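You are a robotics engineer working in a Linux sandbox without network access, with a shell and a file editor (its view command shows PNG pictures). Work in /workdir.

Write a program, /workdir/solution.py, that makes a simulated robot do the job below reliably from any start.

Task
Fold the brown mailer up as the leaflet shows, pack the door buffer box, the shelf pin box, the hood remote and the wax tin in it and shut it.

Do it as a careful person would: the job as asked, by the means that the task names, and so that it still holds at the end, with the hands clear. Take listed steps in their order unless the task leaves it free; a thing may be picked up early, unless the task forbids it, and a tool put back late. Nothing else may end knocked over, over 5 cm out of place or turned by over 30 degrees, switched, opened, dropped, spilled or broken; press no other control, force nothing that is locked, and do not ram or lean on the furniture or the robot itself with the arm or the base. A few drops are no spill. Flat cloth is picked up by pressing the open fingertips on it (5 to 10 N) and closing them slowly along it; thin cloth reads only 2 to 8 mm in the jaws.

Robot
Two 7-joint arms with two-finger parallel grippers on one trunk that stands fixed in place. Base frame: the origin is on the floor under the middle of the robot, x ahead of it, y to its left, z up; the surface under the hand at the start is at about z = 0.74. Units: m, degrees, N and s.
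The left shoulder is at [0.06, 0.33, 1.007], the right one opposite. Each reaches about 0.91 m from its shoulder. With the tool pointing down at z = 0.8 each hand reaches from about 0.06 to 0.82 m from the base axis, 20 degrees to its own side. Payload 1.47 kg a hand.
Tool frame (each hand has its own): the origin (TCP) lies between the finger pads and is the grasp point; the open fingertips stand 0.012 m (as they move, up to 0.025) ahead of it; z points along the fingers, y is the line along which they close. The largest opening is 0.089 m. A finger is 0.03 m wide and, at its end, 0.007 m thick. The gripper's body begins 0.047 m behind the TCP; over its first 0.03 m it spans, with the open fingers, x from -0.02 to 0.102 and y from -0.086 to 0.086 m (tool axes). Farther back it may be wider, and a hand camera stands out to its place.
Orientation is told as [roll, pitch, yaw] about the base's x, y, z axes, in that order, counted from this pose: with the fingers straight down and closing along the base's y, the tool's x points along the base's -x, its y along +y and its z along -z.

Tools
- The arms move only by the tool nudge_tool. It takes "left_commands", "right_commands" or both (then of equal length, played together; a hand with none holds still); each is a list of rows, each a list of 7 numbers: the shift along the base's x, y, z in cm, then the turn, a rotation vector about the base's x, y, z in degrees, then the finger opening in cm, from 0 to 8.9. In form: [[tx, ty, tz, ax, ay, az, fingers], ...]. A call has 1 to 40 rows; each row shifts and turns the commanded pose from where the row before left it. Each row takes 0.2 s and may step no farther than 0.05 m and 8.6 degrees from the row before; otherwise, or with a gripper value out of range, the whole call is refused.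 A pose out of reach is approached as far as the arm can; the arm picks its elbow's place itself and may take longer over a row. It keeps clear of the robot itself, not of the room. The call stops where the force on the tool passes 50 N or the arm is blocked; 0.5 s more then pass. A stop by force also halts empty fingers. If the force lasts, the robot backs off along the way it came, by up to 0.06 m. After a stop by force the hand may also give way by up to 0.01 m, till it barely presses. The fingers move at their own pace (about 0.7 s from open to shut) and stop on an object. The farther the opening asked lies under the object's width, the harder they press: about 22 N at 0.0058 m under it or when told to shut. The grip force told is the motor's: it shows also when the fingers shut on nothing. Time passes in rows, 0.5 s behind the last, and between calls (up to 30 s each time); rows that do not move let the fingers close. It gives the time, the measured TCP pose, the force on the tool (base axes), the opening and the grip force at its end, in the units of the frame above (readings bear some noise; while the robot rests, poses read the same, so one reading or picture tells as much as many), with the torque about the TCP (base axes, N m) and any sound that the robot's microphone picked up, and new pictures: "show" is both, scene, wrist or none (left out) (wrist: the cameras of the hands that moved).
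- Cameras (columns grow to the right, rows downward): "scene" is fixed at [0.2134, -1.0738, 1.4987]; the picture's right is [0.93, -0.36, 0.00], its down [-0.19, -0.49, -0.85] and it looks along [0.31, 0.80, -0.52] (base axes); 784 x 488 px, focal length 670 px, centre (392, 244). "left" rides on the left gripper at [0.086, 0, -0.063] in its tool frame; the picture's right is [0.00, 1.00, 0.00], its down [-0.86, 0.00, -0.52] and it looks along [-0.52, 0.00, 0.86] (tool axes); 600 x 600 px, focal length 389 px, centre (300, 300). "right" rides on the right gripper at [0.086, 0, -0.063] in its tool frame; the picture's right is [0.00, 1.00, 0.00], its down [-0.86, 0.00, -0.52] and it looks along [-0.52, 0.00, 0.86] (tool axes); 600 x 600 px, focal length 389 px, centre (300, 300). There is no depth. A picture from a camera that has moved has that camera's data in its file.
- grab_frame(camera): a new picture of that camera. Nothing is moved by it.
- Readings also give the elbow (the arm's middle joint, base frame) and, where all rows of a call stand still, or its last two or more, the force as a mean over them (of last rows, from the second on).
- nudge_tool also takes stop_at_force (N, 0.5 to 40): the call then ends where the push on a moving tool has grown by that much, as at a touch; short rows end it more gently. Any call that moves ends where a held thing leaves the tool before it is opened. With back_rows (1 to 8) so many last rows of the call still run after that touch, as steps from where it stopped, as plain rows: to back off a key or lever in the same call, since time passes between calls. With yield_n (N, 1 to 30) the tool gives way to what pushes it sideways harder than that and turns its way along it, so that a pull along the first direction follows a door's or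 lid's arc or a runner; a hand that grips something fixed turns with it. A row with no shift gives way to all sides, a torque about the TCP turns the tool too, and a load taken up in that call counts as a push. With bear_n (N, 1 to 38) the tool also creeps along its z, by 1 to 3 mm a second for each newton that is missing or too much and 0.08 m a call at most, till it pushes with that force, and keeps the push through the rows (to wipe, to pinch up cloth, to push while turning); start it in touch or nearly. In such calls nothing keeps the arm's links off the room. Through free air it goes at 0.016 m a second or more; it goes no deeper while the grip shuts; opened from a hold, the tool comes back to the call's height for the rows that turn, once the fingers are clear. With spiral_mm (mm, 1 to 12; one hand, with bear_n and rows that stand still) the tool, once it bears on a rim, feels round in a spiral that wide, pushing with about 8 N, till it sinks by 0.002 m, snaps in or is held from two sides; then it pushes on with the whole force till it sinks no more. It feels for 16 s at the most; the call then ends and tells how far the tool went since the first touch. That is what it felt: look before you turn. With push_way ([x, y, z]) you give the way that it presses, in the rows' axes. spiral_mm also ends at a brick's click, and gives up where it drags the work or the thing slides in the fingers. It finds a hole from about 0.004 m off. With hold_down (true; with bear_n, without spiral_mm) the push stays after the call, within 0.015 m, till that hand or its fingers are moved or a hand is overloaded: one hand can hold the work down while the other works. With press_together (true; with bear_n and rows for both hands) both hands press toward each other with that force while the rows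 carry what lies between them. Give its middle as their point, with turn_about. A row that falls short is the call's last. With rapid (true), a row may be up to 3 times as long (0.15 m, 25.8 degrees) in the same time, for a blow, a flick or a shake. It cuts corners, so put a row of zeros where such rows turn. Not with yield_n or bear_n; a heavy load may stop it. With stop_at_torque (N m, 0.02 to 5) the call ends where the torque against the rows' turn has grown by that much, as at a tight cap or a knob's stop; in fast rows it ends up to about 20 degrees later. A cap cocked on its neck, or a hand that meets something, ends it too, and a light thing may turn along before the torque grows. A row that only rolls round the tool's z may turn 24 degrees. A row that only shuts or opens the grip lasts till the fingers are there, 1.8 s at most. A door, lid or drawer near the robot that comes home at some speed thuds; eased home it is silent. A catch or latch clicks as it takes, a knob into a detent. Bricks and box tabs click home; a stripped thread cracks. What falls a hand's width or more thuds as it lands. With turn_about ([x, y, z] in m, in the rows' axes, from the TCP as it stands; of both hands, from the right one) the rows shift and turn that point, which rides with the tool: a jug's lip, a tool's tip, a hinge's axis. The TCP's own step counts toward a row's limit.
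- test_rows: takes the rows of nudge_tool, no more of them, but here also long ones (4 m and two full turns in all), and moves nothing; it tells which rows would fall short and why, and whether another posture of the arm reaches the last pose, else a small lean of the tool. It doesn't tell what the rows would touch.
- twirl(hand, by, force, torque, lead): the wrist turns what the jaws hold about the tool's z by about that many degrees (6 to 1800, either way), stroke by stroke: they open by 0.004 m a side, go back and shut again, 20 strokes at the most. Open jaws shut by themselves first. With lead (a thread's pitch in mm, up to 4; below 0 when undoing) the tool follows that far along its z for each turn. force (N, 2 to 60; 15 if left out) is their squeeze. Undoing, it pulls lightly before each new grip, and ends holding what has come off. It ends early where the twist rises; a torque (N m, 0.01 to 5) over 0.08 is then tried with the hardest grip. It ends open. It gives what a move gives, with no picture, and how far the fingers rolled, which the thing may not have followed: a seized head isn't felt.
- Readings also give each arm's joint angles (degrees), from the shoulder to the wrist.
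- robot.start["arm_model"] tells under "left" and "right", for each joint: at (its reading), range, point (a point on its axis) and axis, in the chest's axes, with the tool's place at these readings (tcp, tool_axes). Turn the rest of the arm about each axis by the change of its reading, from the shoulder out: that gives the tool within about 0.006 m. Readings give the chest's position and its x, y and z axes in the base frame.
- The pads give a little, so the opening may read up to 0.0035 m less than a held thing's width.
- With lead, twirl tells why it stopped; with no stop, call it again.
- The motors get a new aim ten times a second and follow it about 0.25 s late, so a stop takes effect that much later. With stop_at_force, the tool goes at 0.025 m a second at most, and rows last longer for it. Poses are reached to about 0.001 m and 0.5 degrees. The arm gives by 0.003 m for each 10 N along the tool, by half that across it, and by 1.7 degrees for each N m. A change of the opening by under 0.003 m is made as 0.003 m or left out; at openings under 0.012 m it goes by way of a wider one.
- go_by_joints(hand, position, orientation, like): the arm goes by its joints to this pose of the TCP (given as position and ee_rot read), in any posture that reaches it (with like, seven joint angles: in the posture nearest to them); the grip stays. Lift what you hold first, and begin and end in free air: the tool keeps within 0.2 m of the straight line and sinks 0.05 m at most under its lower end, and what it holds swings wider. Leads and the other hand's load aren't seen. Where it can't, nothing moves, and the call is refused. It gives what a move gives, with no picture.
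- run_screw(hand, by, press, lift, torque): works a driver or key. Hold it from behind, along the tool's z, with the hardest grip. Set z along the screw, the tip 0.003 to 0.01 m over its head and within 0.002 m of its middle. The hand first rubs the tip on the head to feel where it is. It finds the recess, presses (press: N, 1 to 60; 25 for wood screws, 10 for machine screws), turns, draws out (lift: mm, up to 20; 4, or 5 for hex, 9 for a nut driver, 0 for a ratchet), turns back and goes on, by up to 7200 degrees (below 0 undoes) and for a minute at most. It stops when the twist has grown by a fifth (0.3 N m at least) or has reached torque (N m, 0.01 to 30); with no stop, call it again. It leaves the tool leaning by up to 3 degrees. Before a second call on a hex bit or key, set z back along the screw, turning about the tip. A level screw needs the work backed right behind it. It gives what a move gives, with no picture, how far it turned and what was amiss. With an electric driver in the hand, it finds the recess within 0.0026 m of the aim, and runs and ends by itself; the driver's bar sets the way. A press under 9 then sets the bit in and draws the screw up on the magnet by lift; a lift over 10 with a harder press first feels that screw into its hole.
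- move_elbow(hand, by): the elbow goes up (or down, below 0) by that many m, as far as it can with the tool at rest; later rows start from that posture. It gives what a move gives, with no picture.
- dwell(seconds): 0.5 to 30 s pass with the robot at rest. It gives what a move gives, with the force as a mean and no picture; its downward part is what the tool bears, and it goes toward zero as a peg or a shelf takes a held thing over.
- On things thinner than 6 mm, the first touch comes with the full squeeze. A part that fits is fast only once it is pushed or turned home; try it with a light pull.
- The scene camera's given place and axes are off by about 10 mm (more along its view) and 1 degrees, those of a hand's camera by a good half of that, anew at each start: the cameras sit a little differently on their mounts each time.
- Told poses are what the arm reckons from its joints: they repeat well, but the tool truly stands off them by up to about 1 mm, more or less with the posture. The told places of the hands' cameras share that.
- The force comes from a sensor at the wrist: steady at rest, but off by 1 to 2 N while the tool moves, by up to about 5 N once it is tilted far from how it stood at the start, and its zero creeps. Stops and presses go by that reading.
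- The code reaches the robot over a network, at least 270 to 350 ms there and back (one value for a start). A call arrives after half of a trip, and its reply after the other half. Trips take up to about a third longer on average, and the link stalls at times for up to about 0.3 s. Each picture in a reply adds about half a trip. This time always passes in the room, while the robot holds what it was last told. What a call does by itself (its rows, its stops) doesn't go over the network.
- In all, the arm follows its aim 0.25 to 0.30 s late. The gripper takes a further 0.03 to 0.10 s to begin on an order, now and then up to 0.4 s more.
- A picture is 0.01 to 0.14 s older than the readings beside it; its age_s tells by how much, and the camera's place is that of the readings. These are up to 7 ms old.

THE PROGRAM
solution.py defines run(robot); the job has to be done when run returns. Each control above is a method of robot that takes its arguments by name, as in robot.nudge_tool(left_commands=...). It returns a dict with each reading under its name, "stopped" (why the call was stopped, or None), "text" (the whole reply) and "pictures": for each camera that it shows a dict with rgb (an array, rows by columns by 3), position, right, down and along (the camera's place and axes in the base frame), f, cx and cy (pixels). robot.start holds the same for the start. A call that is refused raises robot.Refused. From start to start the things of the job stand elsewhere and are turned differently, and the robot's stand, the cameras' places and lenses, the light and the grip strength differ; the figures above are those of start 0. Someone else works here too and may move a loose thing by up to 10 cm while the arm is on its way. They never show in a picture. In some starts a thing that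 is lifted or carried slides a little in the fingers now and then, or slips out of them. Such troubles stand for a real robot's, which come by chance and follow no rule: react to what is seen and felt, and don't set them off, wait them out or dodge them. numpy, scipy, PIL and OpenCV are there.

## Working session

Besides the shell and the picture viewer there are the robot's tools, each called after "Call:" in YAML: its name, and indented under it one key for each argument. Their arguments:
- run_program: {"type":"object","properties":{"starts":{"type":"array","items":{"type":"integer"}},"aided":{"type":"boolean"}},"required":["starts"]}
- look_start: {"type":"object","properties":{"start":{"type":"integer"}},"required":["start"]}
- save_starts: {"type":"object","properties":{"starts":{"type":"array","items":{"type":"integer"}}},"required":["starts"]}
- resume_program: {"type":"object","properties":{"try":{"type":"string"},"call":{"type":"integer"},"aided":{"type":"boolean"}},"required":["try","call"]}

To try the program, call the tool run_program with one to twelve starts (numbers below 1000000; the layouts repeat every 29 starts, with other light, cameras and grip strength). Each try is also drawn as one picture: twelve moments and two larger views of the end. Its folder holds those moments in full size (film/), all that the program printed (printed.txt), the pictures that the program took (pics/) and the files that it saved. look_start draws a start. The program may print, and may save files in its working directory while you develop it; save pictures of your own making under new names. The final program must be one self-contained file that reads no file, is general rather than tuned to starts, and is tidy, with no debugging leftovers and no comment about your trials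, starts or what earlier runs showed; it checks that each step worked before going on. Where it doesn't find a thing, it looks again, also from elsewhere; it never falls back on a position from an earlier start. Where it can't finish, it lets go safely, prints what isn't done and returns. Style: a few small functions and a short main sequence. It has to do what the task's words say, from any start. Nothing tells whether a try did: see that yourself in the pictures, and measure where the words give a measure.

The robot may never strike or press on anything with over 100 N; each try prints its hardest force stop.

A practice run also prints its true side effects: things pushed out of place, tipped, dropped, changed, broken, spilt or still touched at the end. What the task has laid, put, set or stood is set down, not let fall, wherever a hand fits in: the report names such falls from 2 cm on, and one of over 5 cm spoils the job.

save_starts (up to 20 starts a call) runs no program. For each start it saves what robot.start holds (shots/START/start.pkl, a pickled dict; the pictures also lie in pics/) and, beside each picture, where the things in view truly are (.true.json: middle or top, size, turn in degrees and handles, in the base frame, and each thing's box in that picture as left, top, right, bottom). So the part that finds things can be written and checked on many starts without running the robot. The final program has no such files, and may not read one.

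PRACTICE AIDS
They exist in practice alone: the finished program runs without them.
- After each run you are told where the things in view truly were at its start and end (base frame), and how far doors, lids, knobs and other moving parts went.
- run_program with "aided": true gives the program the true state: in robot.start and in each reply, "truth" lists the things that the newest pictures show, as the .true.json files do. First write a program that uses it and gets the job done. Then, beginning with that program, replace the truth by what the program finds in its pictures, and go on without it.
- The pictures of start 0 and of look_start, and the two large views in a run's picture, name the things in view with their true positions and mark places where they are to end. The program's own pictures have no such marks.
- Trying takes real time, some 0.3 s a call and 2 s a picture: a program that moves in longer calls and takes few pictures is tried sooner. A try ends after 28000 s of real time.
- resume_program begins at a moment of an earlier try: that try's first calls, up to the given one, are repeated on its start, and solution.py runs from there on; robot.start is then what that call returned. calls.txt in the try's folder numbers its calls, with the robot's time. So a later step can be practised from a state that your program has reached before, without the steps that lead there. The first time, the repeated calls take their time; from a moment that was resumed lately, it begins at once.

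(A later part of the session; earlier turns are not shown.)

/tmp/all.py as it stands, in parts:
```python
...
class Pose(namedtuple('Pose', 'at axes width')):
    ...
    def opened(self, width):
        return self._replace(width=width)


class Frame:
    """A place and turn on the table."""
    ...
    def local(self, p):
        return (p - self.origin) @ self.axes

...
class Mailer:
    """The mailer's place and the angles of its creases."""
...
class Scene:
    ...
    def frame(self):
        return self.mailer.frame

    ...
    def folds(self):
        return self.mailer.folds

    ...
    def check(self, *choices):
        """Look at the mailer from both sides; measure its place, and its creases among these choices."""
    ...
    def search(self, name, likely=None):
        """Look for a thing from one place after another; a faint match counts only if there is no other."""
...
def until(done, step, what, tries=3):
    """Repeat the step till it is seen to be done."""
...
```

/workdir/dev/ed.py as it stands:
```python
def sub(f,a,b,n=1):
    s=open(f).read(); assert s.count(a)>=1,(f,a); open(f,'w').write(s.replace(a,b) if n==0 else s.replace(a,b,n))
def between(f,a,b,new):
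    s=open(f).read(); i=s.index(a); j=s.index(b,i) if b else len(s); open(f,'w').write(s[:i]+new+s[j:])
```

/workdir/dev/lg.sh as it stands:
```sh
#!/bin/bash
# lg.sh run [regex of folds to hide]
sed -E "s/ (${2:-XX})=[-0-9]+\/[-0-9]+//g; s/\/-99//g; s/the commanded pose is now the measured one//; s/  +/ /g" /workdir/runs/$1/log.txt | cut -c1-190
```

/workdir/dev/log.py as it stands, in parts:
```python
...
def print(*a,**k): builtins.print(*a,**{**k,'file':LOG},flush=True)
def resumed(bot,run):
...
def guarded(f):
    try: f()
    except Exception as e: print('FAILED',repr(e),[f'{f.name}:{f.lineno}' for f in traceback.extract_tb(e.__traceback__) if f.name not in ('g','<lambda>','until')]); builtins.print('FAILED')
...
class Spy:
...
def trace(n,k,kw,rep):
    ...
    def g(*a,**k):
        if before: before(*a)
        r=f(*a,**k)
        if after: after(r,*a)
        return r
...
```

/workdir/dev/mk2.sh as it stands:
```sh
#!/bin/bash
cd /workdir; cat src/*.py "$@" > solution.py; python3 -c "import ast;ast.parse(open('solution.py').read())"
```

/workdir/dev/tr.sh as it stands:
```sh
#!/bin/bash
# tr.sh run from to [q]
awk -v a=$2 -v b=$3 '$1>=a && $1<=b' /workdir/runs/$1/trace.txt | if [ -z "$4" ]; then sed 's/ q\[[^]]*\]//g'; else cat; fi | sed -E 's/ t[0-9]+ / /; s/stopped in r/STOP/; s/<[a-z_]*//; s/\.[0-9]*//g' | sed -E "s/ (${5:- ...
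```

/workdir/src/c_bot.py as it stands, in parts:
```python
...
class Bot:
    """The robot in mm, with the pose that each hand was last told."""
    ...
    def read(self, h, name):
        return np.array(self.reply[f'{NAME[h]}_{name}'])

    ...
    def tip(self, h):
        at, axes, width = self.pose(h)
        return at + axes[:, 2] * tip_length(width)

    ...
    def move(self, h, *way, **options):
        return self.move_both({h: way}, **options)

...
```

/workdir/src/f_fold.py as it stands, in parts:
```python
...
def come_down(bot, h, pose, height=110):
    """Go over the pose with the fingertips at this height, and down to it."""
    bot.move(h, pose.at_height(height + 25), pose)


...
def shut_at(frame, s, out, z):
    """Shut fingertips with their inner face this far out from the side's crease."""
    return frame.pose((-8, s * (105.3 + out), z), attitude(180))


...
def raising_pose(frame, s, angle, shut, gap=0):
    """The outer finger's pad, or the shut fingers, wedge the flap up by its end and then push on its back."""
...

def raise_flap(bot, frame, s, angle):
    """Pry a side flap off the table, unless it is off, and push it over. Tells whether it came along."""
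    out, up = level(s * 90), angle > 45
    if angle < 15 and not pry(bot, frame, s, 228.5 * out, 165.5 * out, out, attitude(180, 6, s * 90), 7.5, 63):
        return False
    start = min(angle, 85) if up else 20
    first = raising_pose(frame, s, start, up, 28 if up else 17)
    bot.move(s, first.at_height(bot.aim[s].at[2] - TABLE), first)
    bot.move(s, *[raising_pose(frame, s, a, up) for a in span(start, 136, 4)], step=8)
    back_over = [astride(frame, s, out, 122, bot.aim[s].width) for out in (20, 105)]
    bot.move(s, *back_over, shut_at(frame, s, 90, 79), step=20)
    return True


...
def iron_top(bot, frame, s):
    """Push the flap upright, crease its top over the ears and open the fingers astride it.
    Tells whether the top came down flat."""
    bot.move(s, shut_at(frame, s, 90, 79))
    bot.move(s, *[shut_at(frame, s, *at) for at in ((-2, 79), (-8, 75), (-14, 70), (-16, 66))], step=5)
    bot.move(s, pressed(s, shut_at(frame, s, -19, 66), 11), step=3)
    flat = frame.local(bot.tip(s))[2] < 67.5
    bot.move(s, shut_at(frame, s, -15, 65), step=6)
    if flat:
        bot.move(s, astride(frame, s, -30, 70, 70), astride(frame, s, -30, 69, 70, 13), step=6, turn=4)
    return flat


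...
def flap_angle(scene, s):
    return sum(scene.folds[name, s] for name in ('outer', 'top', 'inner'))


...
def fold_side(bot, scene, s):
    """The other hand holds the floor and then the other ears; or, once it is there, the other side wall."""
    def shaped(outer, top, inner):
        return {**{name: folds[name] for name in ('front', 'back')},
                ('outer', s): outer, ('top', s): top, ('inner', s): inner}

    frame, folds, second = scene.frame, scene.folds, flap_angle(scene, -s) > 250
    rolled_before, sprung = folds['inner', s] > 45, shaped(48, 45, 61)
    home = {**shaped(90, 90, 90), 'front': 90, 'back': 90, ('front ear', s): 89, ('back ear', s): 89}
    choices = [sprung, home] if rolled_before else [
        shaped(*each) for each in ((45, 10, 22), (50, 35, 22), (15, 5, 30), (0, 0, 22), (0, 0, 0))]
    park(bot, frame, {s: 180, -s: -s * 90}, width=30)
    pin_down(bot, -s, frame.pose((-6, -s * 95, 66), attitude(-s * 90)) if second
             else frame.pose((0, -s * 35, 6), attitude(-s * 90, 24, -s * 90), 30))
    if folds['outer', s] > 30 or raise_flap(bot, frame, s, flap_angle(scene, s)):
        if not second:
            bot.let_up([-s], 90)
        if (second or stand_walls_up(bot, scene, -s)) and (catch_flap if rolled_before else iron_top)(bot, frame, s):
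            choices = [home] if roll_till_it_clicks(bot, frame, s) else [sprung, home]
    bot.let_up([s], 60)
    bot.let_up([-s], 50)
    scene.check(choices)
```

```bash
cd /workdir; cat > dev/raise.py <<'EOF'
import sys,re,glob
for pat in sys.argv[1:]:
  for d in sorted(glob.glob(f'/workdir/runs/{pat}_start*')):
    T=[l for l in open(d+'/trace.txt')]; o=[]
    for i,l in enumerate(T):
        if ' raise_flap<fold_side' in l and 'pry' in T[i-1]:
            s='R' if '|R' in l else 'L'; g=lambda x,n:int((re.search(rf' {n}{s}=(-?\d+)',x) or [0,0])[1])
            F=lambda x:re.search(rf'\|{s} \[([^\]]*)\] F\[([^\]]*)\]',x)[2]
            sh=re.search(r' T\[([^\]]*)\]',l); k=1
            while 'raise_flap' in T[i+k+1]: k+=1
            e=T[i+k-1]
            o.append(f"{s} max{g(T[i-2],'o')}+{g(T[i-2],'to')}+{g(T[i-2],'i')} rest{g(l,'to')}+{g(l,'i')} sh{sh and sh[1].split()[1]} end{g(e,'o')}+{g(e,'to')}+{g(e,'i')} F[{F(e)}]")
    print(d[-3:],' | '.join(o))
EOF
python3 dev/raise.py 084 090
```

```text
611 R max0+11+48 rest0+20 sh3.6 end89+9+37 F[-0.2 -1.1 0.8] | L max0+12+47 rest0+19 sh-2.8 end0+8+35 F[0.6 1.5 1.2]
612 R max0+10+50 rest0+21 sh2.5 end89+8+39 F[0.2 -0.9 1.] | L max0+11+48 rest0+20 sh-1.1 end0+9+37 F[0.7 1.6 1.]
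613 R max0+11+47 rest0+19 sh3.9 end90+8+37 F[0.4 -0.7 1.8] | L max0+9+54 rest0+24 sh-0.8 end0+8+40 F[0. 1.1 1.4]
614 R max0+12+49 rest0+21 sh1.8 end89+8+38 F[0.1 -1.1 1.9] | L max0+15+42 rest0+16 sh-3.9 end0+12+32 F[0. 1.1 0.9]
616 R max0+12+48 rest0+20 sh2.3 end90+8+37 F[0.2 -0. 1.7] | L max0+12+47 rest0+19 sh-2.8 end90+8+36 F[-0.1 0.3 0.9]
617 R max0+12+47 rest0+19 sh2.8 end90+8+36 F[0.3 -0.7 0.7]
619 R max0+11+50 rest0+21 sh1.5 end90+8+38 F[-0.9 -0.3 1.] | L max0+11+45 rest0+18 sh-4.4 end0+9+36 F[-0.4 0.3 1.6]
620 R max0+11+49 rest0+20 sh1. end90+8+37 F[0.3 -0.7 0.4] | L max0+11+49 rest0+21 sh-2. end0+8+37 F[-0.4 1.1 0.5]
622 
624 R max0+11+48 rest0+20 sh2.3 end90+8+37 F[0.6 -1. 0.4] | L max0+10+48 rest0+20 sh-3.4 end0+8+36 F[-0.9 0.7 0.5]
626 R max0+11+48 rest0+20 sh2.8 end90+8+37 F[-0.3 -0.7 0.9] | L max0+12+50 rest0+21 sh-0.4 end0+9+38 F[0. 0.4 1.]
627 R max0+11+48 rest0+20 sh3.3 end91+8+36 F[-0.8 0.3 0.7] | L max0+16+46 rest2+19 sh1.2 end0+12+34 F[-0.1 1.5 0.6]
642 R max0+12+47 rest0+19 sh3.6 end90+8+36 F[0.5 -0.9 1.4] | L max0+16+44 rest3+18 sh-3.7 end0+13+34 F[0.3 0.5 0.9]
644 R max0+11+49 rest0+21 sh1.8 end90+8+38 F[1.2 -0.6 0.9] | L max0+16+41 rest3+16 sh-5.2 end0+13+32 F[-0.1 0.9 1.3]
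647 R max0+11+49 rest0+20 sh2.1 end90+8+38 F[-0.4 -0.9 0.6] | L max0+10+49 rest0+21 sh-1.1 end0+8+36 F[-0.1 1.5 0.2]
648 R max0+14+47 rest2+20 sh0.8 end90+11+35 F[-1.4 -1.1 0.8] | L max0+11+49 rest0+20 sh-2.3 end0+8+37 F[-0.6 0.8 0.7]
650 R max0+12+46 rest0+19 sh3.3 end90+8+35 F[0.2 -1.3 0.4] | L max0+11+47 rest0+19 sh-3.9 end0+0+0 F[-0. 0.9 -0.4]
651 R max0+11+50 rest0+21 sh0.8 end90+8+37 F[-0.1 -1.1 0.5] | L max0+12+45 rest0+18 sh-4.8 end0+9+35 F[0.7 0.6 0.3]
652 R max0+12+47 rest0+19 sh2.4 end90+8+36 F[0.4 -1.4 0.8] | L max0+11+47 rest0+20 sh-3.6 end0+9+38 F[-0.2 0.5 1.3]
654 R max0+11+48 rest0+20 sh1.6 end90+8+38 F[-0.9 -0.7 0.8] | L max0+11+44 rest0+18 sh-5.8 end0+12+44 F[0.7 -0. 1.9]
655 R max0+12+46 rest0+19 sh3. end89+9+37 F[0.3 -0.7 1.3] | L max0+12+45 rest0+18 sh-3.4 end0+8+36 F[-0.8 0.5 1.3]
656 R max0+12+47 rest0+20 sh2. end90+8+36 F[1. -0.2 1.3] | L max0+11+46 rest0+19 sh-4.9 end0+9+36 F[-0.8 0.2 1.]
661 R max0+11+48 rest0+20 sh2.7 end89+8+38 F[-1.3 0.1 0.5] | L max0+10+50 rest0+21 sh-1.6 end0+8+37 F[-1.1 1.1 -0.1]
663 R max0+12+48 rest0+20 sh2.8 end89+8+37 F[0.3 -0.9 0.9] | L max0+11+47 rest0+20 sh-2.5 end0+9+38 F[0.1 0.9 1.6]
```

```bash
cd /workdir; cat > dev/x.py <<'EOF'
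def run(robot):
    bot=Bot(Spy(robot))
    def f():
        scene=resumed(bot,'090_start650'); frame=Frame(491.6,18.9,-0.1); scene.mailer=Mailer(frame,scene.folds); s=1
        bot.aim[s]=bot.aim[s].opened(60)
        for a in range(20,137,8):
            bot.move(s, *[raising_pose(frame, s, b, False) for b in (max(a-4,20),a)], step=8)
    guarded(f)
EOF
dev/mk2.sh dev/log.py dev/x.py; sed -n '258,266p' runs/090_start650/calls.txt | cut -c1-160
```

```text
258 628.6 s nudge_tool
259 630.1 s nudge_tool
260 631.6 s nudge_tool
261 633.7 s nudge_tool
262 641.2 s nudge_tool
263 644.6 s nudge_tool
264 645.7 s nudge_tool
265 651.4 s nudge_tool
266 653.1 s nudge_tool
```

Call:
resume_program:
  try: "090_start650"
  call: 261
  aided: true

```text
start 650: the program ran to its end; ended at 656 s after 18 calls; force stops 0; side effects: wb box right roll is still touched; picture: runs/091_start650/film.png
truly, at the start (base frame, m): brown mailer middle [0.524, 0.02, 0.741], turned -84.0 degrees; door buffer box middle [0.565, -0.295, 0.748], turned 115.0 degrees; brown mailer inside top [0.528, 0.02, 0.743], turned -84.0 degrees; shelf pin box middle [0.659, 0.27, 0.749], turned 62.0 degrees; hood remote middle [0.778, -0.258, 0.748], turned 92.0 degrees; wax tin middle [0.596, 0.382, 0.749], turned -95.0 degrees; brown mailer left front ear middle [0.423, 0.131, 0.741], turned to -0.0 degrees (shut 90.0, open 0.0); brown mailer left wall top middle [0.507, 0.184, 0.741], turned to 0.0 degrees (shut 90.0, open 0.0); brown mailer left inner wall middle [0.504, 0.218, 0.741], turned to 0.0 degrees (shut 90.0, open 0.0); brown mailer left outer wall middle [0.511, 0.149, 0.741], turned to -0.0 degrees (shut 90.0, open 0.0); brown mailer right front ear middle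 [0.448, -0.11, 0.741], turned to -0.0 degrees (shut 90.0, open 0.0); brown mailer right inner wall middle [0.545, -0.178, 0.741], turned to 0.0 degrees (shut 90.0, open 0.0); brown mailer right wall top middle [0.541, -0.144, 0.741], turned to 0.0 degrees (shut 90.0, open 0.0); brown mailer right outer wall middle [0.538, -0.109, 0.741], turned to -0.0 degrees (shut 90.0, open 0.0); brown mailer front wall middle [0.434, 0.011, 0.741], turned to 0.0 degrees (shut 90.0, open 0.0); brown mailer left back ear middle [0.6, 0.15, 0.741], turned to 0.0 degrees (shut 90.0, open 0.0)
truly, at the end (base frame, m): brown mailer middle [0.49, 0.015, 0.741], turned -90.0 degrees; brown mailer inside top [0.494, 0.015, 0.743], turned -90.0 degrees; shelf pin box middle [0.659, 0.27, 0.749], turned 62.0 degrees; wax tin middle [0.596, 0.382, 0.749], turned -95.0 degrees; brown mailer right wall top middle [0.491, -0.079, 0.804], turned to 93.8 degrees (shut 90.0, open 0.0); brown mailer right outer wall middle [0.491, -0.083, 0.773], turned to 90.4 degrees (shut 90.0, open 0.0); brown mailer right inner wall middle [0.491, -0.076, 0.773], turned to 85.5 degrees (shut 90.0, open 0.0); brown mailer right lid wing middle [0.554, -0.095, 0.863], turned to 1.2 degrees (shut 90.0, open 0.0); brown mailer left lid wing middle [0.554, 0.126, 0.863], turned to -0.2 degrees (shut 90.0, open 0.0); brown mailer lid middle [0.554, 0.015, 0.862], turned to 0.7 degrees (shut 90.0, open 0.0); brown mailer left front ear middle [0.455, 0.117, 0.773], turned to 74.9 degrees (shut 90.0, open 0.0); brown mailer left back ear middle [0.525, 0.116, 0.773], turned to 77.9 degrees (shut 90.0, open 0.0); brown mailer front wall middle [0.43, 0.015, 0.773], turned to 87.1 degrees (shut 90.0, open 0.0); brown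 mailer back wall middle [0.551, 0.015, 0.773], turned to 87.5 degrees (shut 90.0, open 0.0); brown mailer left outer wall middle [0.49, 0.145, 0.744], turned to 5.0 degrees (shut 90.0, open 0.0); brown mailer left wall top middle [0.49, 0.18, 0.747], turned to -0.3 degrees (shut 90.0, open 0.0)
truly, parts that move: brown mailer left front ear turns from 90 (shut) to 0 (open) degrees: -0 at the start, -2.2 to 133.1 on the way, 74.9 at the end; brown mailer left wall top turns from 90 (shut) to 0 (open) degrees: 0 at the start, -0.7 to 15.1 on the way, -0.3 at the end; brown mailer left inner wall turns from 90 (shut) to 0 (open) degrees: 0 at the start, 0 to 58.7 on the way, 26.2 at the end; brown mailer left outer wall turns from 90 (shut) to 0 (open) degrees: -0 at the start, -0.1 to 24.8 on the way, 5 at the end; brown mailer right front ear turns from 90 (shut) to 0 (open) degrees: -0 at the start, -2.2 to 135.4 on the way, 90 at the end; brown mailer right inner wall turns from 90 (shut) to 0 (open) degrees: 0 at the start, 0 to 109.5 on the way, 85.5 at the end; brown mailer right wall top turns from 90 (shut) to 0 (open) degrees: 0 at the start, -0.8 to 97.5 on the way, 93.8 at the end; brown mailer right outer wall turns from 90 (shut) to 0 (open) degrees: -0 at the start, -0.1 to 90.4 on the way, 90.4 at the end
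```

```bash
cd /workdir; cat runs/091_start650/log.txt | cut -c1-200; sed -E 's/ q\[[^]]*\]//g; s/ (feR|beR|oR|toR|iR|feL|beL|f|b|l)=-?[0-9]+//g' runs/091_start650/trace.txt | cut -c1-200
```

```text
#3 F(490.0,15.0,0.0) 0.00 err[0. 0. 0.] f=88/88 b=88/88 feL=73/73 beL=76/76 iL=19/19 feR=90/90 beR=90/90 oR=90/90 toR=94/94 iR=86/86
4 t637 _run_code |L [-5.1 188.8 12.4] F[-0.2 3.3 0.1] w60 |r [-5.4 -96.5 65.2] F[-0.1 -2.2 23.8] w0 T[-1.6 -3.9] 0.1 iL=19
5 t638 _run_code |L [-4.6 182.1 21.9] F[0.2 2.3 -0.3] w60 |r [-5.4 -96.5 65.2] F[-0.1 -2.2 23.8] w0 T[-1.6 -3.9] 0.1 iL=28 toL=4
6 t639 _run_code |L [-5.1 177.1 32.2] F[-0.2 1.8 -0.5] w60 |r [-5.4 -96.5 65.2] F[-0.2 -2.2 23.6] w0 T[-1.6 -3.9] 0.1 iL=31 toL=5 oL=4
7 t641 _run_code |L [-4.7 173.4 41.8] F[0.6 1.6 -0.6] w57 |r [-5.4 -96.5 65.2] F[-0.1 -2.1 23.8] w0 T[-1.6 -3.9] 0.1 iL=32 toL=7 oL=8
8 t642 _run_code |L [-4.6 169.8 49.6] F[-0.2 1.6 -0.9] w50 |r [-5.4 -96.5 65.2] F[-0.1 -2.1 23.7] w0 T[-1.6 -3.9] 0.1 iL=36 toL=8 oL=10
9 t644 _run_code |L [-4.5 165.9 57.4] F[0.2 1.5 -0.9] w44 |r [-5.4 -96.5 65.2] F[-0.2 -2. 23.5] w0 T[-1.6 -3.9] 0.1 iL=38 toL=10 oL=14
10 t645 _run_code |L [-5.1 160.5 64.5] F[-0.2 2. -0.8] w37 |r [-5.4 -96.5 65.2] F[-0.1 -2.1 23.4] w0 T[-1.6 -3.9] 0.1 iL=42 toL=11 oL=17
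11 t646 _run_code |L [-4.5 153.8 76.6] F[-0.4 2.6 -1.7] w30 |r [-5.6 -98.4 65.] F[-0.8 -4.9 24.7] w0 T[-1.6 -3.9] 0.1 iL=45 toL=13 oL=18
12 t648 _run_code |L [-4.7 146.4 87.2] F[0.2 2.9 -1.6] w26 |r [-5.4 -99.4 65.1] F[-0.9 -5.6 25.1] w0 T[-1.6 -3.9] 0.1 iL=48 toL=15 oL=22
13 t649 _run_code |L [-4.6 134.1 96.7] F[0.1 2.7 -0.9] w26 |r [-5.5 -97.5 65.2] F[-0.3 -3. 24.] w0 T[-1.6 -3.9] 0.4 iL=59 toL=15 oL=25
14 t650 _run_code |L [-4.8 122.2 103.5] F[0.2 1. -0.5] w26 |r [-5.4 -96.3 64.9] F[-0.1 -1.6 23.7] w0 T[-1.6 -3.9] 0.4 iL=26 oL=5
15 t652 _run_code |L [-4.3 107.2 108.3] F[0.1 1.1 -0.6] w26 |r [-5.4 -96.3 64.9] F[0.2 -1.5 23.5] w0 T[-1.6 -3.9] 0.4 oL=5 iL=26
16 t653 _run_code |L [-4.2 91.6 110.9] F[0.3 0.8 -0.4] w26 |r [-5.4 -96.3 64.9] F[0.2 -1.5 23.2] w0 T[-1.6 -3.9] 0.4 oL=5
17 t654 _run_code |L [-4.7 75.7 110.1] F[0.2 1.1 -0.3] w26 |r [-5.4 -96.3 64.9] F[0.1 -1.6 23.5] w0 T[-1.6 -3.9] 0.4 oL=5
18 t656 _run_code |L [-4.2 59.7 108.] F[0.1 1. -0.5] w26 |r [-5.4 -96.3 64.9] F[0.2 -1.4 23.3] w0 T[-1.6 -3.9] 0.4 oL=5
```

```bash
cd /workdir; python3 - <<'EOF'
import glob,re
for d in sorted(glob.glob('runs/08[14]_start*')+glob.glob('runs/090_start*')):
    T=[l for l in open(d+'/trace.txt')]
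    def last(i,n):
        for l in T[i::-1]:
            m=re.search(rf' {n}=(-?\d+)',l)
            if m: return int(m[1])
    o=[]
    for i,l in enumerate(T):
        if ' raise_flap<fold_side' in l and 'pry' in T[i-1]:
            s='R' if '|R' in l else 'L'
            o.append(f"{s} fe{last(i,'fe'+s)} be{last(i,'be'+s)} f{last(i,'f')} b{last(i,'b')}"+(f" (L {last(i,'feL')} {last(i,'beL')})" if s=='R' else ''))
    print(d[-3:],' | '.join(o))
EOF
dev/tr.sh 090_start650 196 238 '' 'feR|beR|oR|toR|iR|l' | grep -v "touch\|roll_in\|grip\|iron" | sed -E 's/\|R [^T]*T/T/'
```

```text
599 R fe78 be77 f59 b55 (L 79 77) | L fe79 be76 f91 b88
600 R fe80 be78 f58 b57 (L 79 78)
601 R fe78 be77 f58 b56 (L 79 78) | L fe79 be76 f91 b88
602 R fe80 be78 f59 b55 (L 79 78) | L fe78 be76 f91 b88
603 R fe78 be78 f60 b57 (L 79 79) | L fe78 be79 f88 b89
604 R fe79 be78 f60 b53 (L 79 78) | L fe79 be78 f89 b88
605 R fe80 be77 f60 b57 (L 79 78) | L fe77 be76 f91 b88
606 R fe80 be78 f59 b56 (L 79 78) | L fe79 be78 f91 b89
607 R fe80 be77 f59 b57 (L 80 79) | L fe80 be77 f91 b88
608 R fe79 be78 f59 b55 (L 79 78) | L fe79 be78 f90 b88
609 R fe79 be78 f60 b57 (L 80 79) | L fe77 be76 f91 b88
610 R fe79 be77 f60 b55 (L 79 78) | L fe78 be78 f90 b88
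611 R fe79 be77 f60 b55 (L 79 79) | L fe79 be77 f91 b88
612 R fe80 be77 f60 b56 (L 79 78) | L fe78 be77 f91 b88
613 R fe78 be78 f59 b55 (L 79 79) | L fe78 be77 f89 b88
614 R fe79 be78 f60 b56 (L 79 78) | L fe79 be78 f88 b89
616 R fe79 be77 f60 b56 (L 78 79) | L fe78 be79 f90 b88
617 R fe79 be78 f59 b56 (L 79 78)
619 R fe79 be76 f59 b55 (L 80 78) | L fe80 be78 f91 b88
620 R fe79 be77 f59 b56 (L 78 77) | L fe78 be75 f91 b88
622 
624 R fe79 be78 f60 b57 (L 78 78) | L fe77 be77 f91 b88
626 R fe78 be77 f60 b56 (L 80 78) | L fe78 be78 f90 b88
627 R fe80 be77 f59 b57 (L 79 79) | L fe77 be78 f91 b88
642 R fe80 be78 f60 b57 (L 79 78) | L fe79 be78 f90 b89
644 R fe80 be78 f60 b56 (L 80 78) | L fe80 be78 f91 b89
647 R fe80 be77 f61 b54 (L 78 78) | L fe79 be77 f91 b88
648 R fe80 be78 f60 b56 (L 79 78) | L fe79 be78 f89 b89
650 R fe79 be78 f60 b56 (L 78 78) | L fe73 be76 f88 b88
651 R fe81 be77 f59 b55 (L 79 78) | L fe79 be78 f88 b89
652 R fe79 be77 f60 b56 (L 80 78) | L fe80 be77 f91 b88
654 R fe79 be78 f59 b56 (L 80 78) | L fe80 be77 f91 b88
655 R fe79 be77 f61 b56 (L 79 78) | L fe76 be76 f90 b88
656 R fe79 be78 f60 b56 (L 79 78) | L fe76 be75 f91 b88
661 R fe79 be77 f59 b55 (L 78 79) | L fe75 be78 f91 b89
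663 R fe80 be78 f60 b57 (L 78 79) | L fe78 be78 f91 b88
196 let_up |L [-1 37 98] F[0 1 -0] w30 T[-1 2] 0 feL=78 beL=78 f=60 b=56
197 draw_ears |L [0 100 87] F[-0 0 -0] w89 T[-1 2] 0 beL=78 feL=78 b=56 f=60
200 draw_ears |L [-1 93 55] F[-0 1 4] w27 T[-1 2] 0 feL=86 beL=85 f=86 b=85
202 draw_ears |L [-0 99 86] F[-0 0 -0] w89 T[-1 2] 0 beL=78 feL=78 b=66 f=70
205 draw_ears |L [-0 94 51] F[-0 0 7] w14 T[-1 2] 0 beL=85 feL=82 b=90 f=88
207 stand_walls_up |L [-0 94 51] F[-0 0 5] w16 T[-1 2] 0 beL=84 feL=82 b=90 f=88
209 stand_walls_up |L [1 94 52] F[-0 1 6] w21 T[-1 2] 0 beL=84 feL=81 b=88 f=87
228 let_up |l [0 95 51] F[-0 0 4] w19 T[0 -1] 0 beL=77 feL=74 b=88 f=87
229 let_up |l [0 95 51] F[-0 0 4] w19 T[0 -2] 0 beL=77 feL=74 b=88 f=88
230 let_up |l [0 95 51] F[-0 0 4] w19 T[0 -2] 0 beL=77 feL=74 b=88 f=88
231 let_up |l [0 95 51] F[-0 0 4] w19 T[0 -2] 0 beL=77 feL=74 b=88 f=88
232 let_up |L [1 94 52] F[-1 1 2] w19 T[1 -3] 1 beL=77 feL=73 b=88 f=88
233 let_up |L [0 95 100] F[-0 0 -0] w20 T[2 -2] 0 feL=73 beL=76 f=88 b=88
234 travel |L [12 255 236] F[-0 0 -0] w89 T[2 -2] 0 beL=76 b=88
235 travel |L [12 255 236] F[-0 0 -0] w89 T[2 -2] 0 beL=76 b=88
236 jump T[2 -2] 0 beL=76 feL=73 b=88 f=88
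```

```bash
cd /workdir; python3 - <<'EOF'
exec(open('dev/ed.py').read())
f='src/f_fold.py'
sub(f,'''def raise_flap(''','''def push_ears_in(bot, frame, s):
    """A rising side flap jams under the ears of upright walls if they stick out."""
    come_down(bot, s, shut_at(frame, s, 40, 28), 100)
    bot.move(s, shut_at(frame, s, -12, 28), shut_at(frame, s, 40, 28), step=12)


def raise_flap(''')
sub(f,"""    flat = frame.local(bot.tip(s))[2] < 67.5
""","""    flat = 60 < frame.local(bot.tip(s))[2] < 67.5
""")
sub(f,"""    if folds['outer', s] > 30 or raise_flap""","""    if folds['front'] > 75 and folds['outer', s] < 22:
        push_ears_in(bot, frame, s)
    if folds['outer', s] > 30 or raise_flap""")
EOF
grep -h "iron_top" runs/08[14]_start*/trace.txt runs/090_start*/trace.txt | python3 -c "
import sys,re
z=[]
for l in sys.stdin:
    m=re.search(r'\|[LR] \[([^\]]*)\] F\[([^\]]*)\]',l); F=float(m[2].split()[2]); zz=float(m[1].split()[2])
    if F>11: z.append(zz)
print(sorted(z)[:6],sorted(z)[-6:])"
cat > dev/x.py <<'EOF'
def run(robot):
    bot=Bot(Spy(robot))
    def f():
        scene=resumed(bot,'090_start650'); scene.check()
        until(lambda:flap_angle(scene,1)>250,lambda:fold_side(bot,scene,1),'left',3)
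    guarded(f)
EOF
dev/mk2.sh dev/log.py dev/x.py
```

```text
[63.7, 63.7, 63.8, 64.0, 64.3, 64.3] [72.0, 72.1, 72.3, 72.4, 72.7, 72.8]
```

Call:
resume_program:
  try: "090_start650"
  call: 238
  aided: true

```text
start 650: the program ran to its end; ended at 941 s after 151 calls; force stops 0; side effects: none; picture: runs/092_start650/film.png
truly, at the start (base frame, m): brown mailer middle [0.524, 0.02, 0.741], turned -84.0 degrees; door buffer box middle [0.565, -0.295, 0.748], turned 115.0 degrees; brown mailer inside top [0.528, 0.02, 0.743], turned -84.0 degrees; shelf pin box middle [0.659, 0.27, 0.749], turned 62.0 degrees; hood remote middle [0.778, -0.258, 0.748], turned 92.0 degrees; wax tin middle [0.596, 0.382, 0.749], turned -95.0 degrees; brown mailer left front ear middle [0.423, 0.131, 0.741], turned to -0.0 degrees (shut 90.0, open 0.0); brown mailer left wall top middle [0.507, 0.184, 0.741], turned to 0.0 degrees (shut 90.0, open 0.0); brown mailer left inner wall middle [0.504, 0.218, 0.741], turned to 0.0 degrees (shut 90.0, open 0.0); brown mailer left outer wall middle [0.511, 0.149, 0.741], turned to -0.0 degrees (shut 90.0, open 0.0); brown mailer right front ear middle [0.448, -0.11, 0.741], turned to -0.0 degrees (shut 90.0, open 0.0); brown mailer right inner wall middle [0.545, -0.178, 0.741], turned to 0.0 degrees (shut 90.0, open 0.0); brown mailer right wall top middle [0.541, -0.144, 0.741], turned to 0.0 degrees (shut 90.0, open 0.0); brown mailer right outer wall middle [0.538, -0.109, 0.741], turned to -0.0 degrees (shut 90.0, open 0.0); brown mailer front wall middle [0.434, 0.011, 0.741], turned to 0.0 degrees (shut 90.0, open 0.0); brown mailer left back ear middle [0.6, 0.15, 0.741], turned to 0.0 degrees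 (shut 90.0, open 0.0)
truly, at the end (base frame, m): brown mailer middle [0.642, 0.098, 0.741], turned -33.0 degrees; door buffer box middle [0.594, -0.292, 0.748], turned 116.0 degrees; brown mailer inside top [0.644, 0.102, 0.743], turned -33.0 degrees; shelf pin box middle [0.659, 0.27, 0.749], turned 62.0 degrees; hood remote middle [0.707, -0.259, 0.748], turned 92.0 degrees; wax tin middle [0.596, 0.382, 0.749], turned -95.0 degrees; brown mailer left lid wing middle [0.582, 0.21, 0.863], turned to -0.2 degrees (shut 90.0, open 0.0); brown mailer tuck flap middle [0.675, 0.15, 0.947], turned to -0.0 degrees (shut 90.0, open 0.0); brown mailer lid middle [0.675, 0.15, 0.862], turned to 1.8 degrees (shut 90.0, open 0.0); brown mailer right front ear middle [0.703, 0.018, 0.773], turned to 89.5 degrees (shut 90.0, open 0.0); brown mailer front wall middle [0.609, 0.047, 0.773], turned to 87.3 degrees (shut 90.0, open 0.0); brown mailer left inner wall middle [0.498, 0.191, 0.808], turned to 23.0 degrees (shut 90.0, open 0.0); brown mailer right wall top middle [0.722, 0.046, 0.804], turned to 92.1 degrees (shut 90.0, open 0.0); brown mailer left back ear middle [0.577, 0.18, 0.773], turned to 82.1 degrees (shut 90.0, open 0.0); brown mailer right outer wall middle [0.724, 0.045, 0.773], turned to 89.5 degrees (shut 90.0, open 0.0); brown mailer right inner wall middle [0.718, 0.049, 0.773], turned to 87.2 degrees (shut 90.0, open 0.0)
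truly, parts that move: brown mailer left front ear turns from 90 (shut) to 0 (open) degrees: -0 at the start, -2.2 to 133.1 on the way, 80.4 at the end; brown mailer left wall top turns from 90 (shut) to 0 (open) degrees: 0 at the start, -0.6 to 14.9 on the way, 0.9 at the end; brown mailer left inner wall turns from 90 (shut) to 0 (open) degrees: 0 at the start, 0 to 51.9 on the way, 23 at the end; brown mailer left outer wall turns from 90 (shut) to 0 (open) degrees: -0 at the start, -0.1 to 42.6 on the way, 35 at the end; brown mailer right front ear turns from 90 (shut) to 0 (open) degrees: -0 at the start, -2.2 to 135.4 on the way, 89.5 at the end; brown mailer right inner wall turns from 90 (shut) to 0 (open) degrees: 0 at the start, 0 to 109.5 on the way, 87.2 at the end; brown mailer right wall top turns from 90 (shut) to 0 (open) degrees: 0 at the start, -0.8 to 97.5 on the way, 92.1 at the end; brown mailer right outer wall turns from 90 (shut) to 0 (open) degrees: -0 at the start, -0.1 to 90.4 on the way, 89.5 at the end
FAILED
```

```bash
cd /workdir; dev/lg.sh 092_start650 'feR|beR|oR|toR|iR'; dev/tr.sh 092_start650 10 60 '' 'feR|beR|oR|toR|iR|l' | grep -v "pry\|touch" | sed -E 's/\|r [^T]*T/T/'
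```

```text
#3 F(490.0,18.0,0.0) 0.00 err[0. 0. 0.] f=88/88 b=88/88 feL=73/73 beL=76/76
#6 F(491.8,19.3,0.0) 0.85 err[1.8 1.3 0. ] f=87/88 b=89/88 feL=75/73 beL=79/76
== 6 fold_side 1 t=591
 walls 87/88 64/88 [ 5.7 -0.1]
 walls 87/87 34/88 [ 6.5 -5.5]
 walls 87/87 8/88 [ 7.7 -10.3]
 walls 87/87 31/88 [13.9 -7. ]
 walls 87/87 14/88 [13.8 -8. ]
#66 F(552.1,27.0,21.3) 0.92 err[ 2.1 -0. 0.3] f=87/87 b=89/88 feL=76/82 beL=81/83 oL=38/38 toL=3/1 iL=16/23
== 66 fold_side 1 t=730
 walls 87/87 55/88 [8. 0.4]
 walls 87/87 24/88 [ 8.5 -4. ]
 walls 87/87 15/88 [14.5 -4.6]
 walls 87/87 14/88 [14.1 -3.8]
 walls 87/87 40/88 [30.5 5.1]
#107 F(604.7,61.7,39.9) 0.78 err[ 2.7 0.7 -0.1] f=87/87 b=90/88 feL=78/82 beL=83/83 oL=26/36 toL=14/1 iL=29/23
== 107 fold_side 1 t=834
 >108 right hand out of reach, approached as far as the arm can: row 6 (row 6: the arm is stretched; short by 0.004 m and 0.0 degrees)
 SHORT 108 left [ 0.3 -0.1 118.8] [ 0. -0.3 -130.1] [-0.1 0.6 -0.4] [ 10. -18. 3. 132. 1. 66. 102.]
 SHORT 108 right [-36.2 -14. 119.1] [ -0. 0.1 -40. ] [ 0.1 -0.4 -0.1] [ 15. 58. -1. 25. 1. 97. 104.]
 >113 left hand out of reach, approached as far as the arm can: row 21 (row 21: joint 7 at its end (1 is at the shoulder); short by 0.031 m and 0.0 degrees)
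 SHORT 113 left [ -0.9 0.9 128.4] [ 0.1 -0.1 -0.9] [-0.4 0.5 -0.6] [-100. -101. 53. 132. 88. 127. 176.]
 >114 left hand out of reach, approached as far as the arm can: row 5 (row 5: joint 7 at its end (1 is at the shoulder); short by 0.003 m and 0.0 degrees)
 SHORT 114 left [-91.1 103.8 63.7] [ 0.4 0.9 -2.1] [-0.1 0.4 -0.3] [ -96. -101. 58. 133. 89. 123. 176.]
 >115 left hand out of reach, approached as far as the arm can: row 1 (row 1: joint 7 at its end (1 is at the shoulder); short by 0.017 m and 2.0 degrees)
 SHORT 115 left [-12.5 14.2 85.6] [-9.3 -6.9 -2.5] [-0.4 0.6 -0.6] [ -96. -101. 58. 132. 89. 123. 175.]
 walls 87/87 57/88 [-4.5 -6.2]
 walls 87/87 8/88 [ -3.9 -11.1]
 walls 87/87 22/88 [-1.1 -8.4]
 walls 87/87 39/88 [10.4 -2.8]
 walls 87/87 5/88 [ 6.4 -9.5]
 >148 left hand out of reach, approached as far as the arm can: row 8 (row 8: joint 7 at its end (1 is at the shoulder); short by 0.0 m and 8.0 degrees)
 SHORT 148 left [ 0.9 0.1 -1.3] [ -0.1 -0.2 127.2] [-0.4 0.4 -0.4] [-131. -84. 61. 88. 84. 119. 175.]
 SHORT 148 right [ -0.5 -0. -93.7] [-0.1 -0. 44.4] [-0.1 -0.3 0.4] [15. 23. 1. 98. -1. 58. 62.]
#151 F(626.8,109.2,57.9) 0.77 err[-15.2 11.2 0.8] f=87/87 b=90/88 feL=78 beL=83/82 oL=44/35 toL=10/1 iL=22/23
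FAILED Failed('left did not work') ['guarded:1721', 'f:1824']
11 bear |R [0 -35 10] F[4 5 22] w31 T[4 3] 3 f=88 b=88
12 come_down |L [-7 145 30] F[0 0 -0] w0 T[4 3] 3 feL=73 beL=76 f=88 b=88
13 push_ears_in |L [-7 145 29] F[-0 0 -0] w0 T[4 3] 3 feL=78 beL=78 f=88 b=88
14 come_down |L [0 205 30] F[0 0 -0] w60 T[4 3] 3 f=87 b=88
29 raise_flap |L [-5 204 11] F[0 1 -0] w60 T[3 0] 3 iL=22 f=87 b=88
30 raise_flap |L [-5 51 105] F[-0 1 0] w25 T[3 0] 3 iL=39 f=87 toL=8 b=87
31 raise_flap |L [-8 194 78] F[-0 0 -0] w0 T[3 0] 3 iL=24 f=87 b=87 oL=43
32 let_up |R [0 -34 11] F[-0 -0 0] w30 T[3 1] 3 iL=24 f=87 b=88
33 let_up |R [-0 -38 100] F[-0 -0 0] w30 T[3 1] 3 iL=24 oL=41 f=87
34 draw_ears |R [0 -100 88] F[-0 -0 0] w89 T[4 0] 4 iL=24 oL=41 f=91 b=84
37 draw_ears |R [-0 -90 65] F[-6 -1 21] w29 T[13 0] 8 iL=24 oL=40 f=87 b=88
39 draw_ears |R [19 -96 86] F[-0 -0 0] w89 T[22 -4] 13 iL=24 oL=40 f=87 b=88
42 draw_ears |R [19 -88 65] F[-7 -2 30] w18 T[29 -0] 14 iL=24 f=87 b=88
44 draw_ears |R [31 -101 86] F[-0 -0 0] w89 T[31 -5] 15 iL=23 oL=39 f=87 b=88
47 draw_ears |R [30 -92 64] F[-7 -2 29] w33 T[40 -0] 18 iL=23 f=87 b=88
49 draw_ears |R [34 -105 85] F[-0 -0 0] w89 T[41 -1] 18 iL=23 oL=39 f=87 b=88
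52 draw_ears |R [33 -96 64] F[-9 -3 27] w36 T[41 0] 18 iL=23 f=87 b=88
54 draw_ears |R [48 -99 86] F[-0 -0 0] w89 T[42 0] 18 iL=23 oL=38 f=88 b=88
57 draw_ears |R [47 -91 64] F[-10 -5 28] w38 T[50 4] 20 iL=23 f=87 b=88
59 let_up |L [-9 194 78] F[0 0 -0] w0 T[50 4] 20 iL=23 f=87 b=88
60 let_up |L [-8 195 139] F[-0 0 -0] w0 T[50 4] 20 iL=23 f=87 b=88
```

```bash
cd /workdir; cat > dev/x.py <<'EOF'
def run(robot):
    bot=Bot(Spy(robot))
    def f():
        scene=resumed(bot,'090_start650'); scene.folds.update({(n,-1):89 for n in ('front ear','back ear','outer','top','inner')}); scene.check()
        until(lambda:flap_angle(scene,1)>250,lambda:fold_side(bot,scene,1),'left',3)
    guarded(f)
EOF
dev/mk2.sh dev/log.py dev/x.py
```

```text
(no output)
```

Call:
resume_program:
  try: "090_start650"
  call: 238
  aided: true

```text
start 650: the program ran to its end; ended at 713 s after 60 calls; force stops 0; side effects: none; picture: runs/093_start650/film.png
truly, at the start (base frame, m): brown mailer middle [0.524, 0.02, 0.741], turned -84.0 degrees; door buffer box middle [0.565, -0.295, 0.748], turned 115.0 degrees; brown mailer inside top [0.528, 0.02, 0.743], turned -84.0 degrees; shelf pin box middle [0.659, 0.27, 0.749], turned 62.0 degrees; hood remote middle [0.778, -0.258, 0.748], turned 92.0 degrees; wax tin middle [0.596, 0.382, 0.749], turned -95.0 degrees; brown mailer left front ear middle [0.423, 0.131, 0.741], turned to -0.0 degrees (shut 90.0, open 0.0); brown mailer left wall top middle [0.507, 0.184, 0.741], turned to 0.0 degrees (shut 90.0, open 0.0); brown mailer left inner wall middle [0.504, 0.218, 0.741], turned to 0.0 degrees (shut 90.0, open 0.0); brown mailer left outer wall middle [0.511, 0.149, 0.741], turned to -0.0 degrees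 (shut 90.0, open 0.0); brown mailer right front ear middle [0.448, -0.11, 0.741], turned to -0.0 degrees (shut 90.0, open 0.0); brown mailer right inner wall middle [0.545, -0.178, 0.741], turned to 0.0 degrees (shut 90.0, open 0.0); brown mailer right wall top middle [0.541, -0.144, 0.741], turned to 0.0 degrees (shut 90.0, open 0.0); brown mailer right outer wall middle [0.538, -0.109, 0.741], turned to -0.0 degrees (shut 90.0, open 0.0); brown mailer front wall middle [0.434, 0.011, 0.741], turned to 0.0 degrees (shut 90.0, open 0.0); brown mailer left back ear middle [0.6, 0.15, 0.741], turned to 0.0 degrees (shut 90.0, open 0.0)
truly, at the end (base frame, m): brown mailer middle [0.489, 0.018, 0.741], turned -90.0 degrees; door buffer box middle [0.594, -0.292, 0.748], turned 116.0 degrees; brown mailer inside top [0.493, 0.018, 0.743], turned -90.0 degrees; shelf pin box middle [0.659, 0.27, 0.749], turned 62.0 degrees; hood remote middle [0.707, -0.259, 0.748], turned 92.0 degrees; wax tin middle [0.596, 0.382, 0.749], turned -95.0 degrees; brown mailer right lid wing middle [0.549, -0.093, 0.863], turned to 1.2 degrees (shut 90.0, open 0.0); brown mailer left lid wing middle [0.549, 0.128, 0.863], turned to -0.2 degrees (shut 90.0, open 0.0); brown mailer right wall top middle [0.49, -0.078, 0.804], turned to 93.9 degrees (shut 90.0, open 0.0); brown mailer left wall top middle [0.489, 0.113, 0.804], turned to 92.2 degrees (shut 90.0, open 0.0); brown mailer tuck flap middle [0.549, 0.018, 0.947], turned to -0.0 degrees (shut 90.0, open 0.0); brown mailer right outer wall middle [0.49, -0.081, 0.773], turned to 89.6 degrees (shut 90.0, open 0.0); brown mailer left outer wall middle [0.489, 0.116, 0.773], turned to 89.6 degrees (shut 90.0, open 0.0); brown mailer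 right back ear middle [0.523, -0.077, 0.772], turned to 89.5 degrees (shut 90.0, open 0.0); brown mailer right inner wall middle [0.49, -0.074, 0.773], turned to 85.4 degrees (shut 90.0, open 0.0); brown mailer left back ear middle [0.522, 0.113, 0.772], turned to 89.5 degrees (shut 90.0, open 0.0)
truly, parts that move: brown mailer left front ear turns from 90 (shut) to 0 (open) degrees: -0 at the start, -0 to 90.1 on the way, 89.5 at the end; brown mailer left wall top turns from 90 (shut) to 0 (open) degrees: 0 at the start, -0.6 to 98.2 on the way, 92.2 at the end; brown mailer left inner wall turns from 90 (shut) to 0 (open) degrees: 0 at the start, 0 to 108.2 on the way, 87.1 at the end; brown mailer left outer wall turns from 90 (shut) to 0 (open) degrees: -0 at the start, -0 to 90.4 on the way, 89.6 at the end; brown mailer right front ear turns from 90 (shut) to 0 (open) degrees: -0 at the start, -0 to 90 on the way, 89.5 at the end; brown mailer right inner wall turns from 90 (shut) to 0 (open) degrees: 0 at the start, 0 to 85.6 on the way, 85.4 at the end; brown mailer right wall top turns from 90 (shut) to 0 (open) degrees: 0 at the start, 0 to 93.9 on the way, 93.9 at the end; brown mailer right outer wall turns from 90 (shut) to 0 (open) degrees: -0 at the start, -0 to 90.4 on the way, 89.6 at the end
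```

```bash
cd /workdir; dev/lg.sh 093_start650 'feR|beR|oR|toR|iR'; dev/tr.sh 093_start650 10 60 '' 'feR|beR|oR|toR|iR|l' | grep -v "pry\|touch\|grip\|let_up" | sed -E 's/\|r [^T]*T/T/'
```

```text
#3 F(490.0,18.0,0.0) 0.00 err[0. 0. 0.] f=88/88 b=88/88 feL=73/73 beL=76/76
#6 F(491.7,19.0,-0.1) 0.95 err[ 1.7 1. -0.1] f=87/88 b=89/88 feL=73/73 beL=77/76
== 6 fold_side 1 t=591
 >43 heard: click, click
 roll_in True
#60 F(490.9,18.2,0.2) 0.96 err[ 1.9 0.2 -0.1] f=89 b=90/89 feL=85 beL=89/90 oL=91/90 toL=91/92 iL=90
11 bear |R [-5 -94 65] F[0 -0 24] w0 T[-1 -1] 0 f=88 b=88
12 come_down |L [-7 146 27] F[0 0 -0] w0 T[-1 -1] 0 feL=73 beL=76 f=88 b=88
13 push_ears_in |L [-8 145 28] F[-0 0 -0] w0 T[-1 -1] 0 feL=78 beL=78 f=88 b=88
14 come_down |L [0 206 28] F[0 0 0] w60 T[-1 -1] 0 beL=78 f=88 b=88
31 raise_flap |L [-4 204 11] F[0 0 -0] w60 T[-1 -3] 0 iL=20 feL=78 f=88 b=88
32 raise_flap |L [-3 51 106] F[-0 2 0] w26 T[-1 -3] 0 iL=35 toL=8 f=87 b=88
33 raise_flap |L [-7 194 79] F[0 0 -0] w0 T[-1 -3] 0 iL=21 oL=42 f=87 b=88
34 iron_top |L [-7 195 78] F[-0 0 -0] w0 T[-1 -3] 0 iL=21 oL=42 f=87 b=88
35 iron_top |L [-6 90 70] F[-3 4 9] w0 T[-1 -3] 0 toL=46 iL=33 oL=90 feL=90 beL=90 f=88 b=88
36 iron_top |L [-6 87 64] F[1 2 17] w0 T[-1 -3] 0 toL=97 iL=22 oL=90 feL=90 beL=90 f=88 b=88
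37 iron_top |L [-6 89 66] F[-0 1 4] w0 T[-1 -3] 0 toL=79 iL=22 oL=89 feL=89 beL=89 f=88 b=88
38 iron_top |L [-6 102 62] F[-0 1 0] w71 T[-1 -3] 0 toL=74 iL=28 oL=74 feL=88 beL=88 f=88 b=88
39 roll_in |L [-7 83 15] F[0 -0 1] w34 T[-1 -3] 0 iL=59 oL=89 toL=98 feL=89 beL=89 f=88 b=88
40 roll_in |L [-7 93 16] F[-0 -2 3] w9 T[-1 -1] 0 iL=108 oL=90 toL=72 feL=90 beL=90 f=88 b=88
42 roll_in |L [-7 93 14] F[-2 -1 21] w10 T[-1 -1] 0 iL=102 oL=90 toL=79 feL=90 beL=90 f=88 b=88
43 roll_in |L [-7 93 14] F[-2 -1 9] w10 T[-1 -1] 0 iL=100 oL=90 toL=80 feL=90 beL=90 f=88 b=88
45 roll_in |L [-8 95 124] F[-0 0 -0] w44 T[-1 -1] 0 toL=80 iL=99 oL=90 f=89 b=89
47 roll_in |L [-6 95 79] F[-0 0 -0] w0 T[-1 -1] 0 toL=80 iL=99 oL=90 f=89 b=89
48 roll_in |L [-7 95 67] F[-1 1 1] w0 T[-1 -1] 0 toL=80 iL=99 oL=90 feL=90 beL=90 f=89 b=89
49 roll_in |L [-7 94 65] F[-1 2 37] w0 T[-1 -1] 0 toL=93 oL=90 iL=87 feL=90 beL=90 f=89 b=89
50 roll_in |L [-7 94 65] F[-0 1 36] w0 T[-1 -1] 0 toL=93 oL=90 iL=87 feL=90 beL=90 f=89 b=89
57 travel |L [11 254 237] F[-0 0 -0] w89 |R [12 -255 236] F[0 -0 0] w89 T[-2 -1] 0 toL=92 oL=90 beL=90 b=89
58 jump |L [12 255 237] F[-0 0 -0] w89 T[-2 -1] 0 toL=92 oL=90 beL=90 b=89
```

```bash
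cd /workdir; cat > dev/sum.py <<'EOF'
import sys,glob,re,itertools
for d in sorted(glob.glob(f'/workdir/runs/{sys.argv[1]}_start*')):
    L=open(d+'/log.txt').read().split('\n'); o=[]
    for l in L:
        if l.startswith('=='):
            w=l.split(); o.append(w[2].replace('fold_','').replace('carry_in','c')+''.join(x[0] if x[0].isalpha() else {'-1':'R','1':'L'}.get(x,'') for x in w[3:4] if not x.startswith('t=')))
        elif 'aside' in l: o.append('a')
        elif 'failed' in l or 'False' in l or 'FAILED' in l: o.append('!'+l.split()[0])
        elif 'left the tool' in l: o.append('~slip')
        elif 'SHORT' in l: o.append('~short')
        elif 'thing off' in l: o.append('~off')
        elif 'passed its limit' in l: o.append('!FORCE')
        elif 'thud' in l: o.append('!thud')
        elif 'out of reach' in l: o.append('~reach')
        elif 'lowered' in l: o.append('~low'+l.split()[1])
        elif 'walls' in l: o.append('w')
    print(d[-3:],' '.join(k+(f'x{n}' if (n:=len(list(g)))>1 else '') for k,g in itertools.groupby(o)))
EOF
python3 dev/sum.py 090
```

```text
642 drag ax2 dragx3 front lift_back back earsR earsL sideR wx4 ~shortx2 !roll_inx4 sideR wx2 ~short sideL ~shortx2 ch cd cs ~low-5.3 cw wingR wingL crease_tuck shut_lid
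644 drag a ~offx2 ax2 drag front lift_back back earsR earsL sideR ~reach ~short wx3 sideL ~shortx2 ch ~offx2 cd cs ~low-5.7 cw wingR wingL crease_tuck shut_lid
647 drag ax2 front lift_back back earsR earsL sideR wx3 sideL ~shortx2 ch cd cs ~low-5.6 cw wingR wingL crease_tuck shut_lid
648 drag ax3 front lift_back back earsR earsL sideR wx2 sideL ~shortx2 ch ~slip ch ~slip ch cd cs ~low-5.6 cw wingR wingL crease_tuck shut_lid
650 ~off drag ax2 front lift_backx2 back earsR earsL sideR wx4 sideL !roll_inx4 ch cd ~slip cd ~low3.6 cs ~slip cs ~low-5.8 cw wingR !FORCE wingRx2 ~slip wingL crease_tuck shut_lid
651 drag ax2 drag front lift_back back earsR earsL sideR wx3 sideL ~shortx2 ch cd cs ~low-5.3 cw wingR wingL crease_tuck shut_lid
652 drag ax2 drag front lift_back back a earsR earsL sideR wx3 sideL ch cd cs ~low-6.6 cw wingR wingL crease_tuck shut_lid
654 drag ax2 front lift_back back earsR earsL sideR wx3 sideL ch cd cs ~low-5.7 cw wingR wingL crease_tuck shut_lid
655 drag ax3 drag front lift_back back earsR earsL sideR wx4 sideL stand_lid_up ch cd cs ~low-5.5 cw wingR wingL crease_tuck shut_lid
656 drag ax2 ~low5.3 ax2 drag front lift_back back earsR earsL sideR wx4 ~shortx2 sideL ~shortx2 ch cd ~slip cd cs ~low-6.7 cw wingR wingL crease_tuck shut_lid
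661 drag ax3 front lift_back back earsR earsL sideR wx3 sideL ch cd cs ~low-6.4 cw wingR wingL crease_tuck shut_lid
663 drag ax3 dragx4 front lift_backx2 back earsR earsL sideR wx3 sideL ~shortx2 ch cd cs ~low-5.3 cw wingR wingL crease_tuck shut_lid ~slip
```

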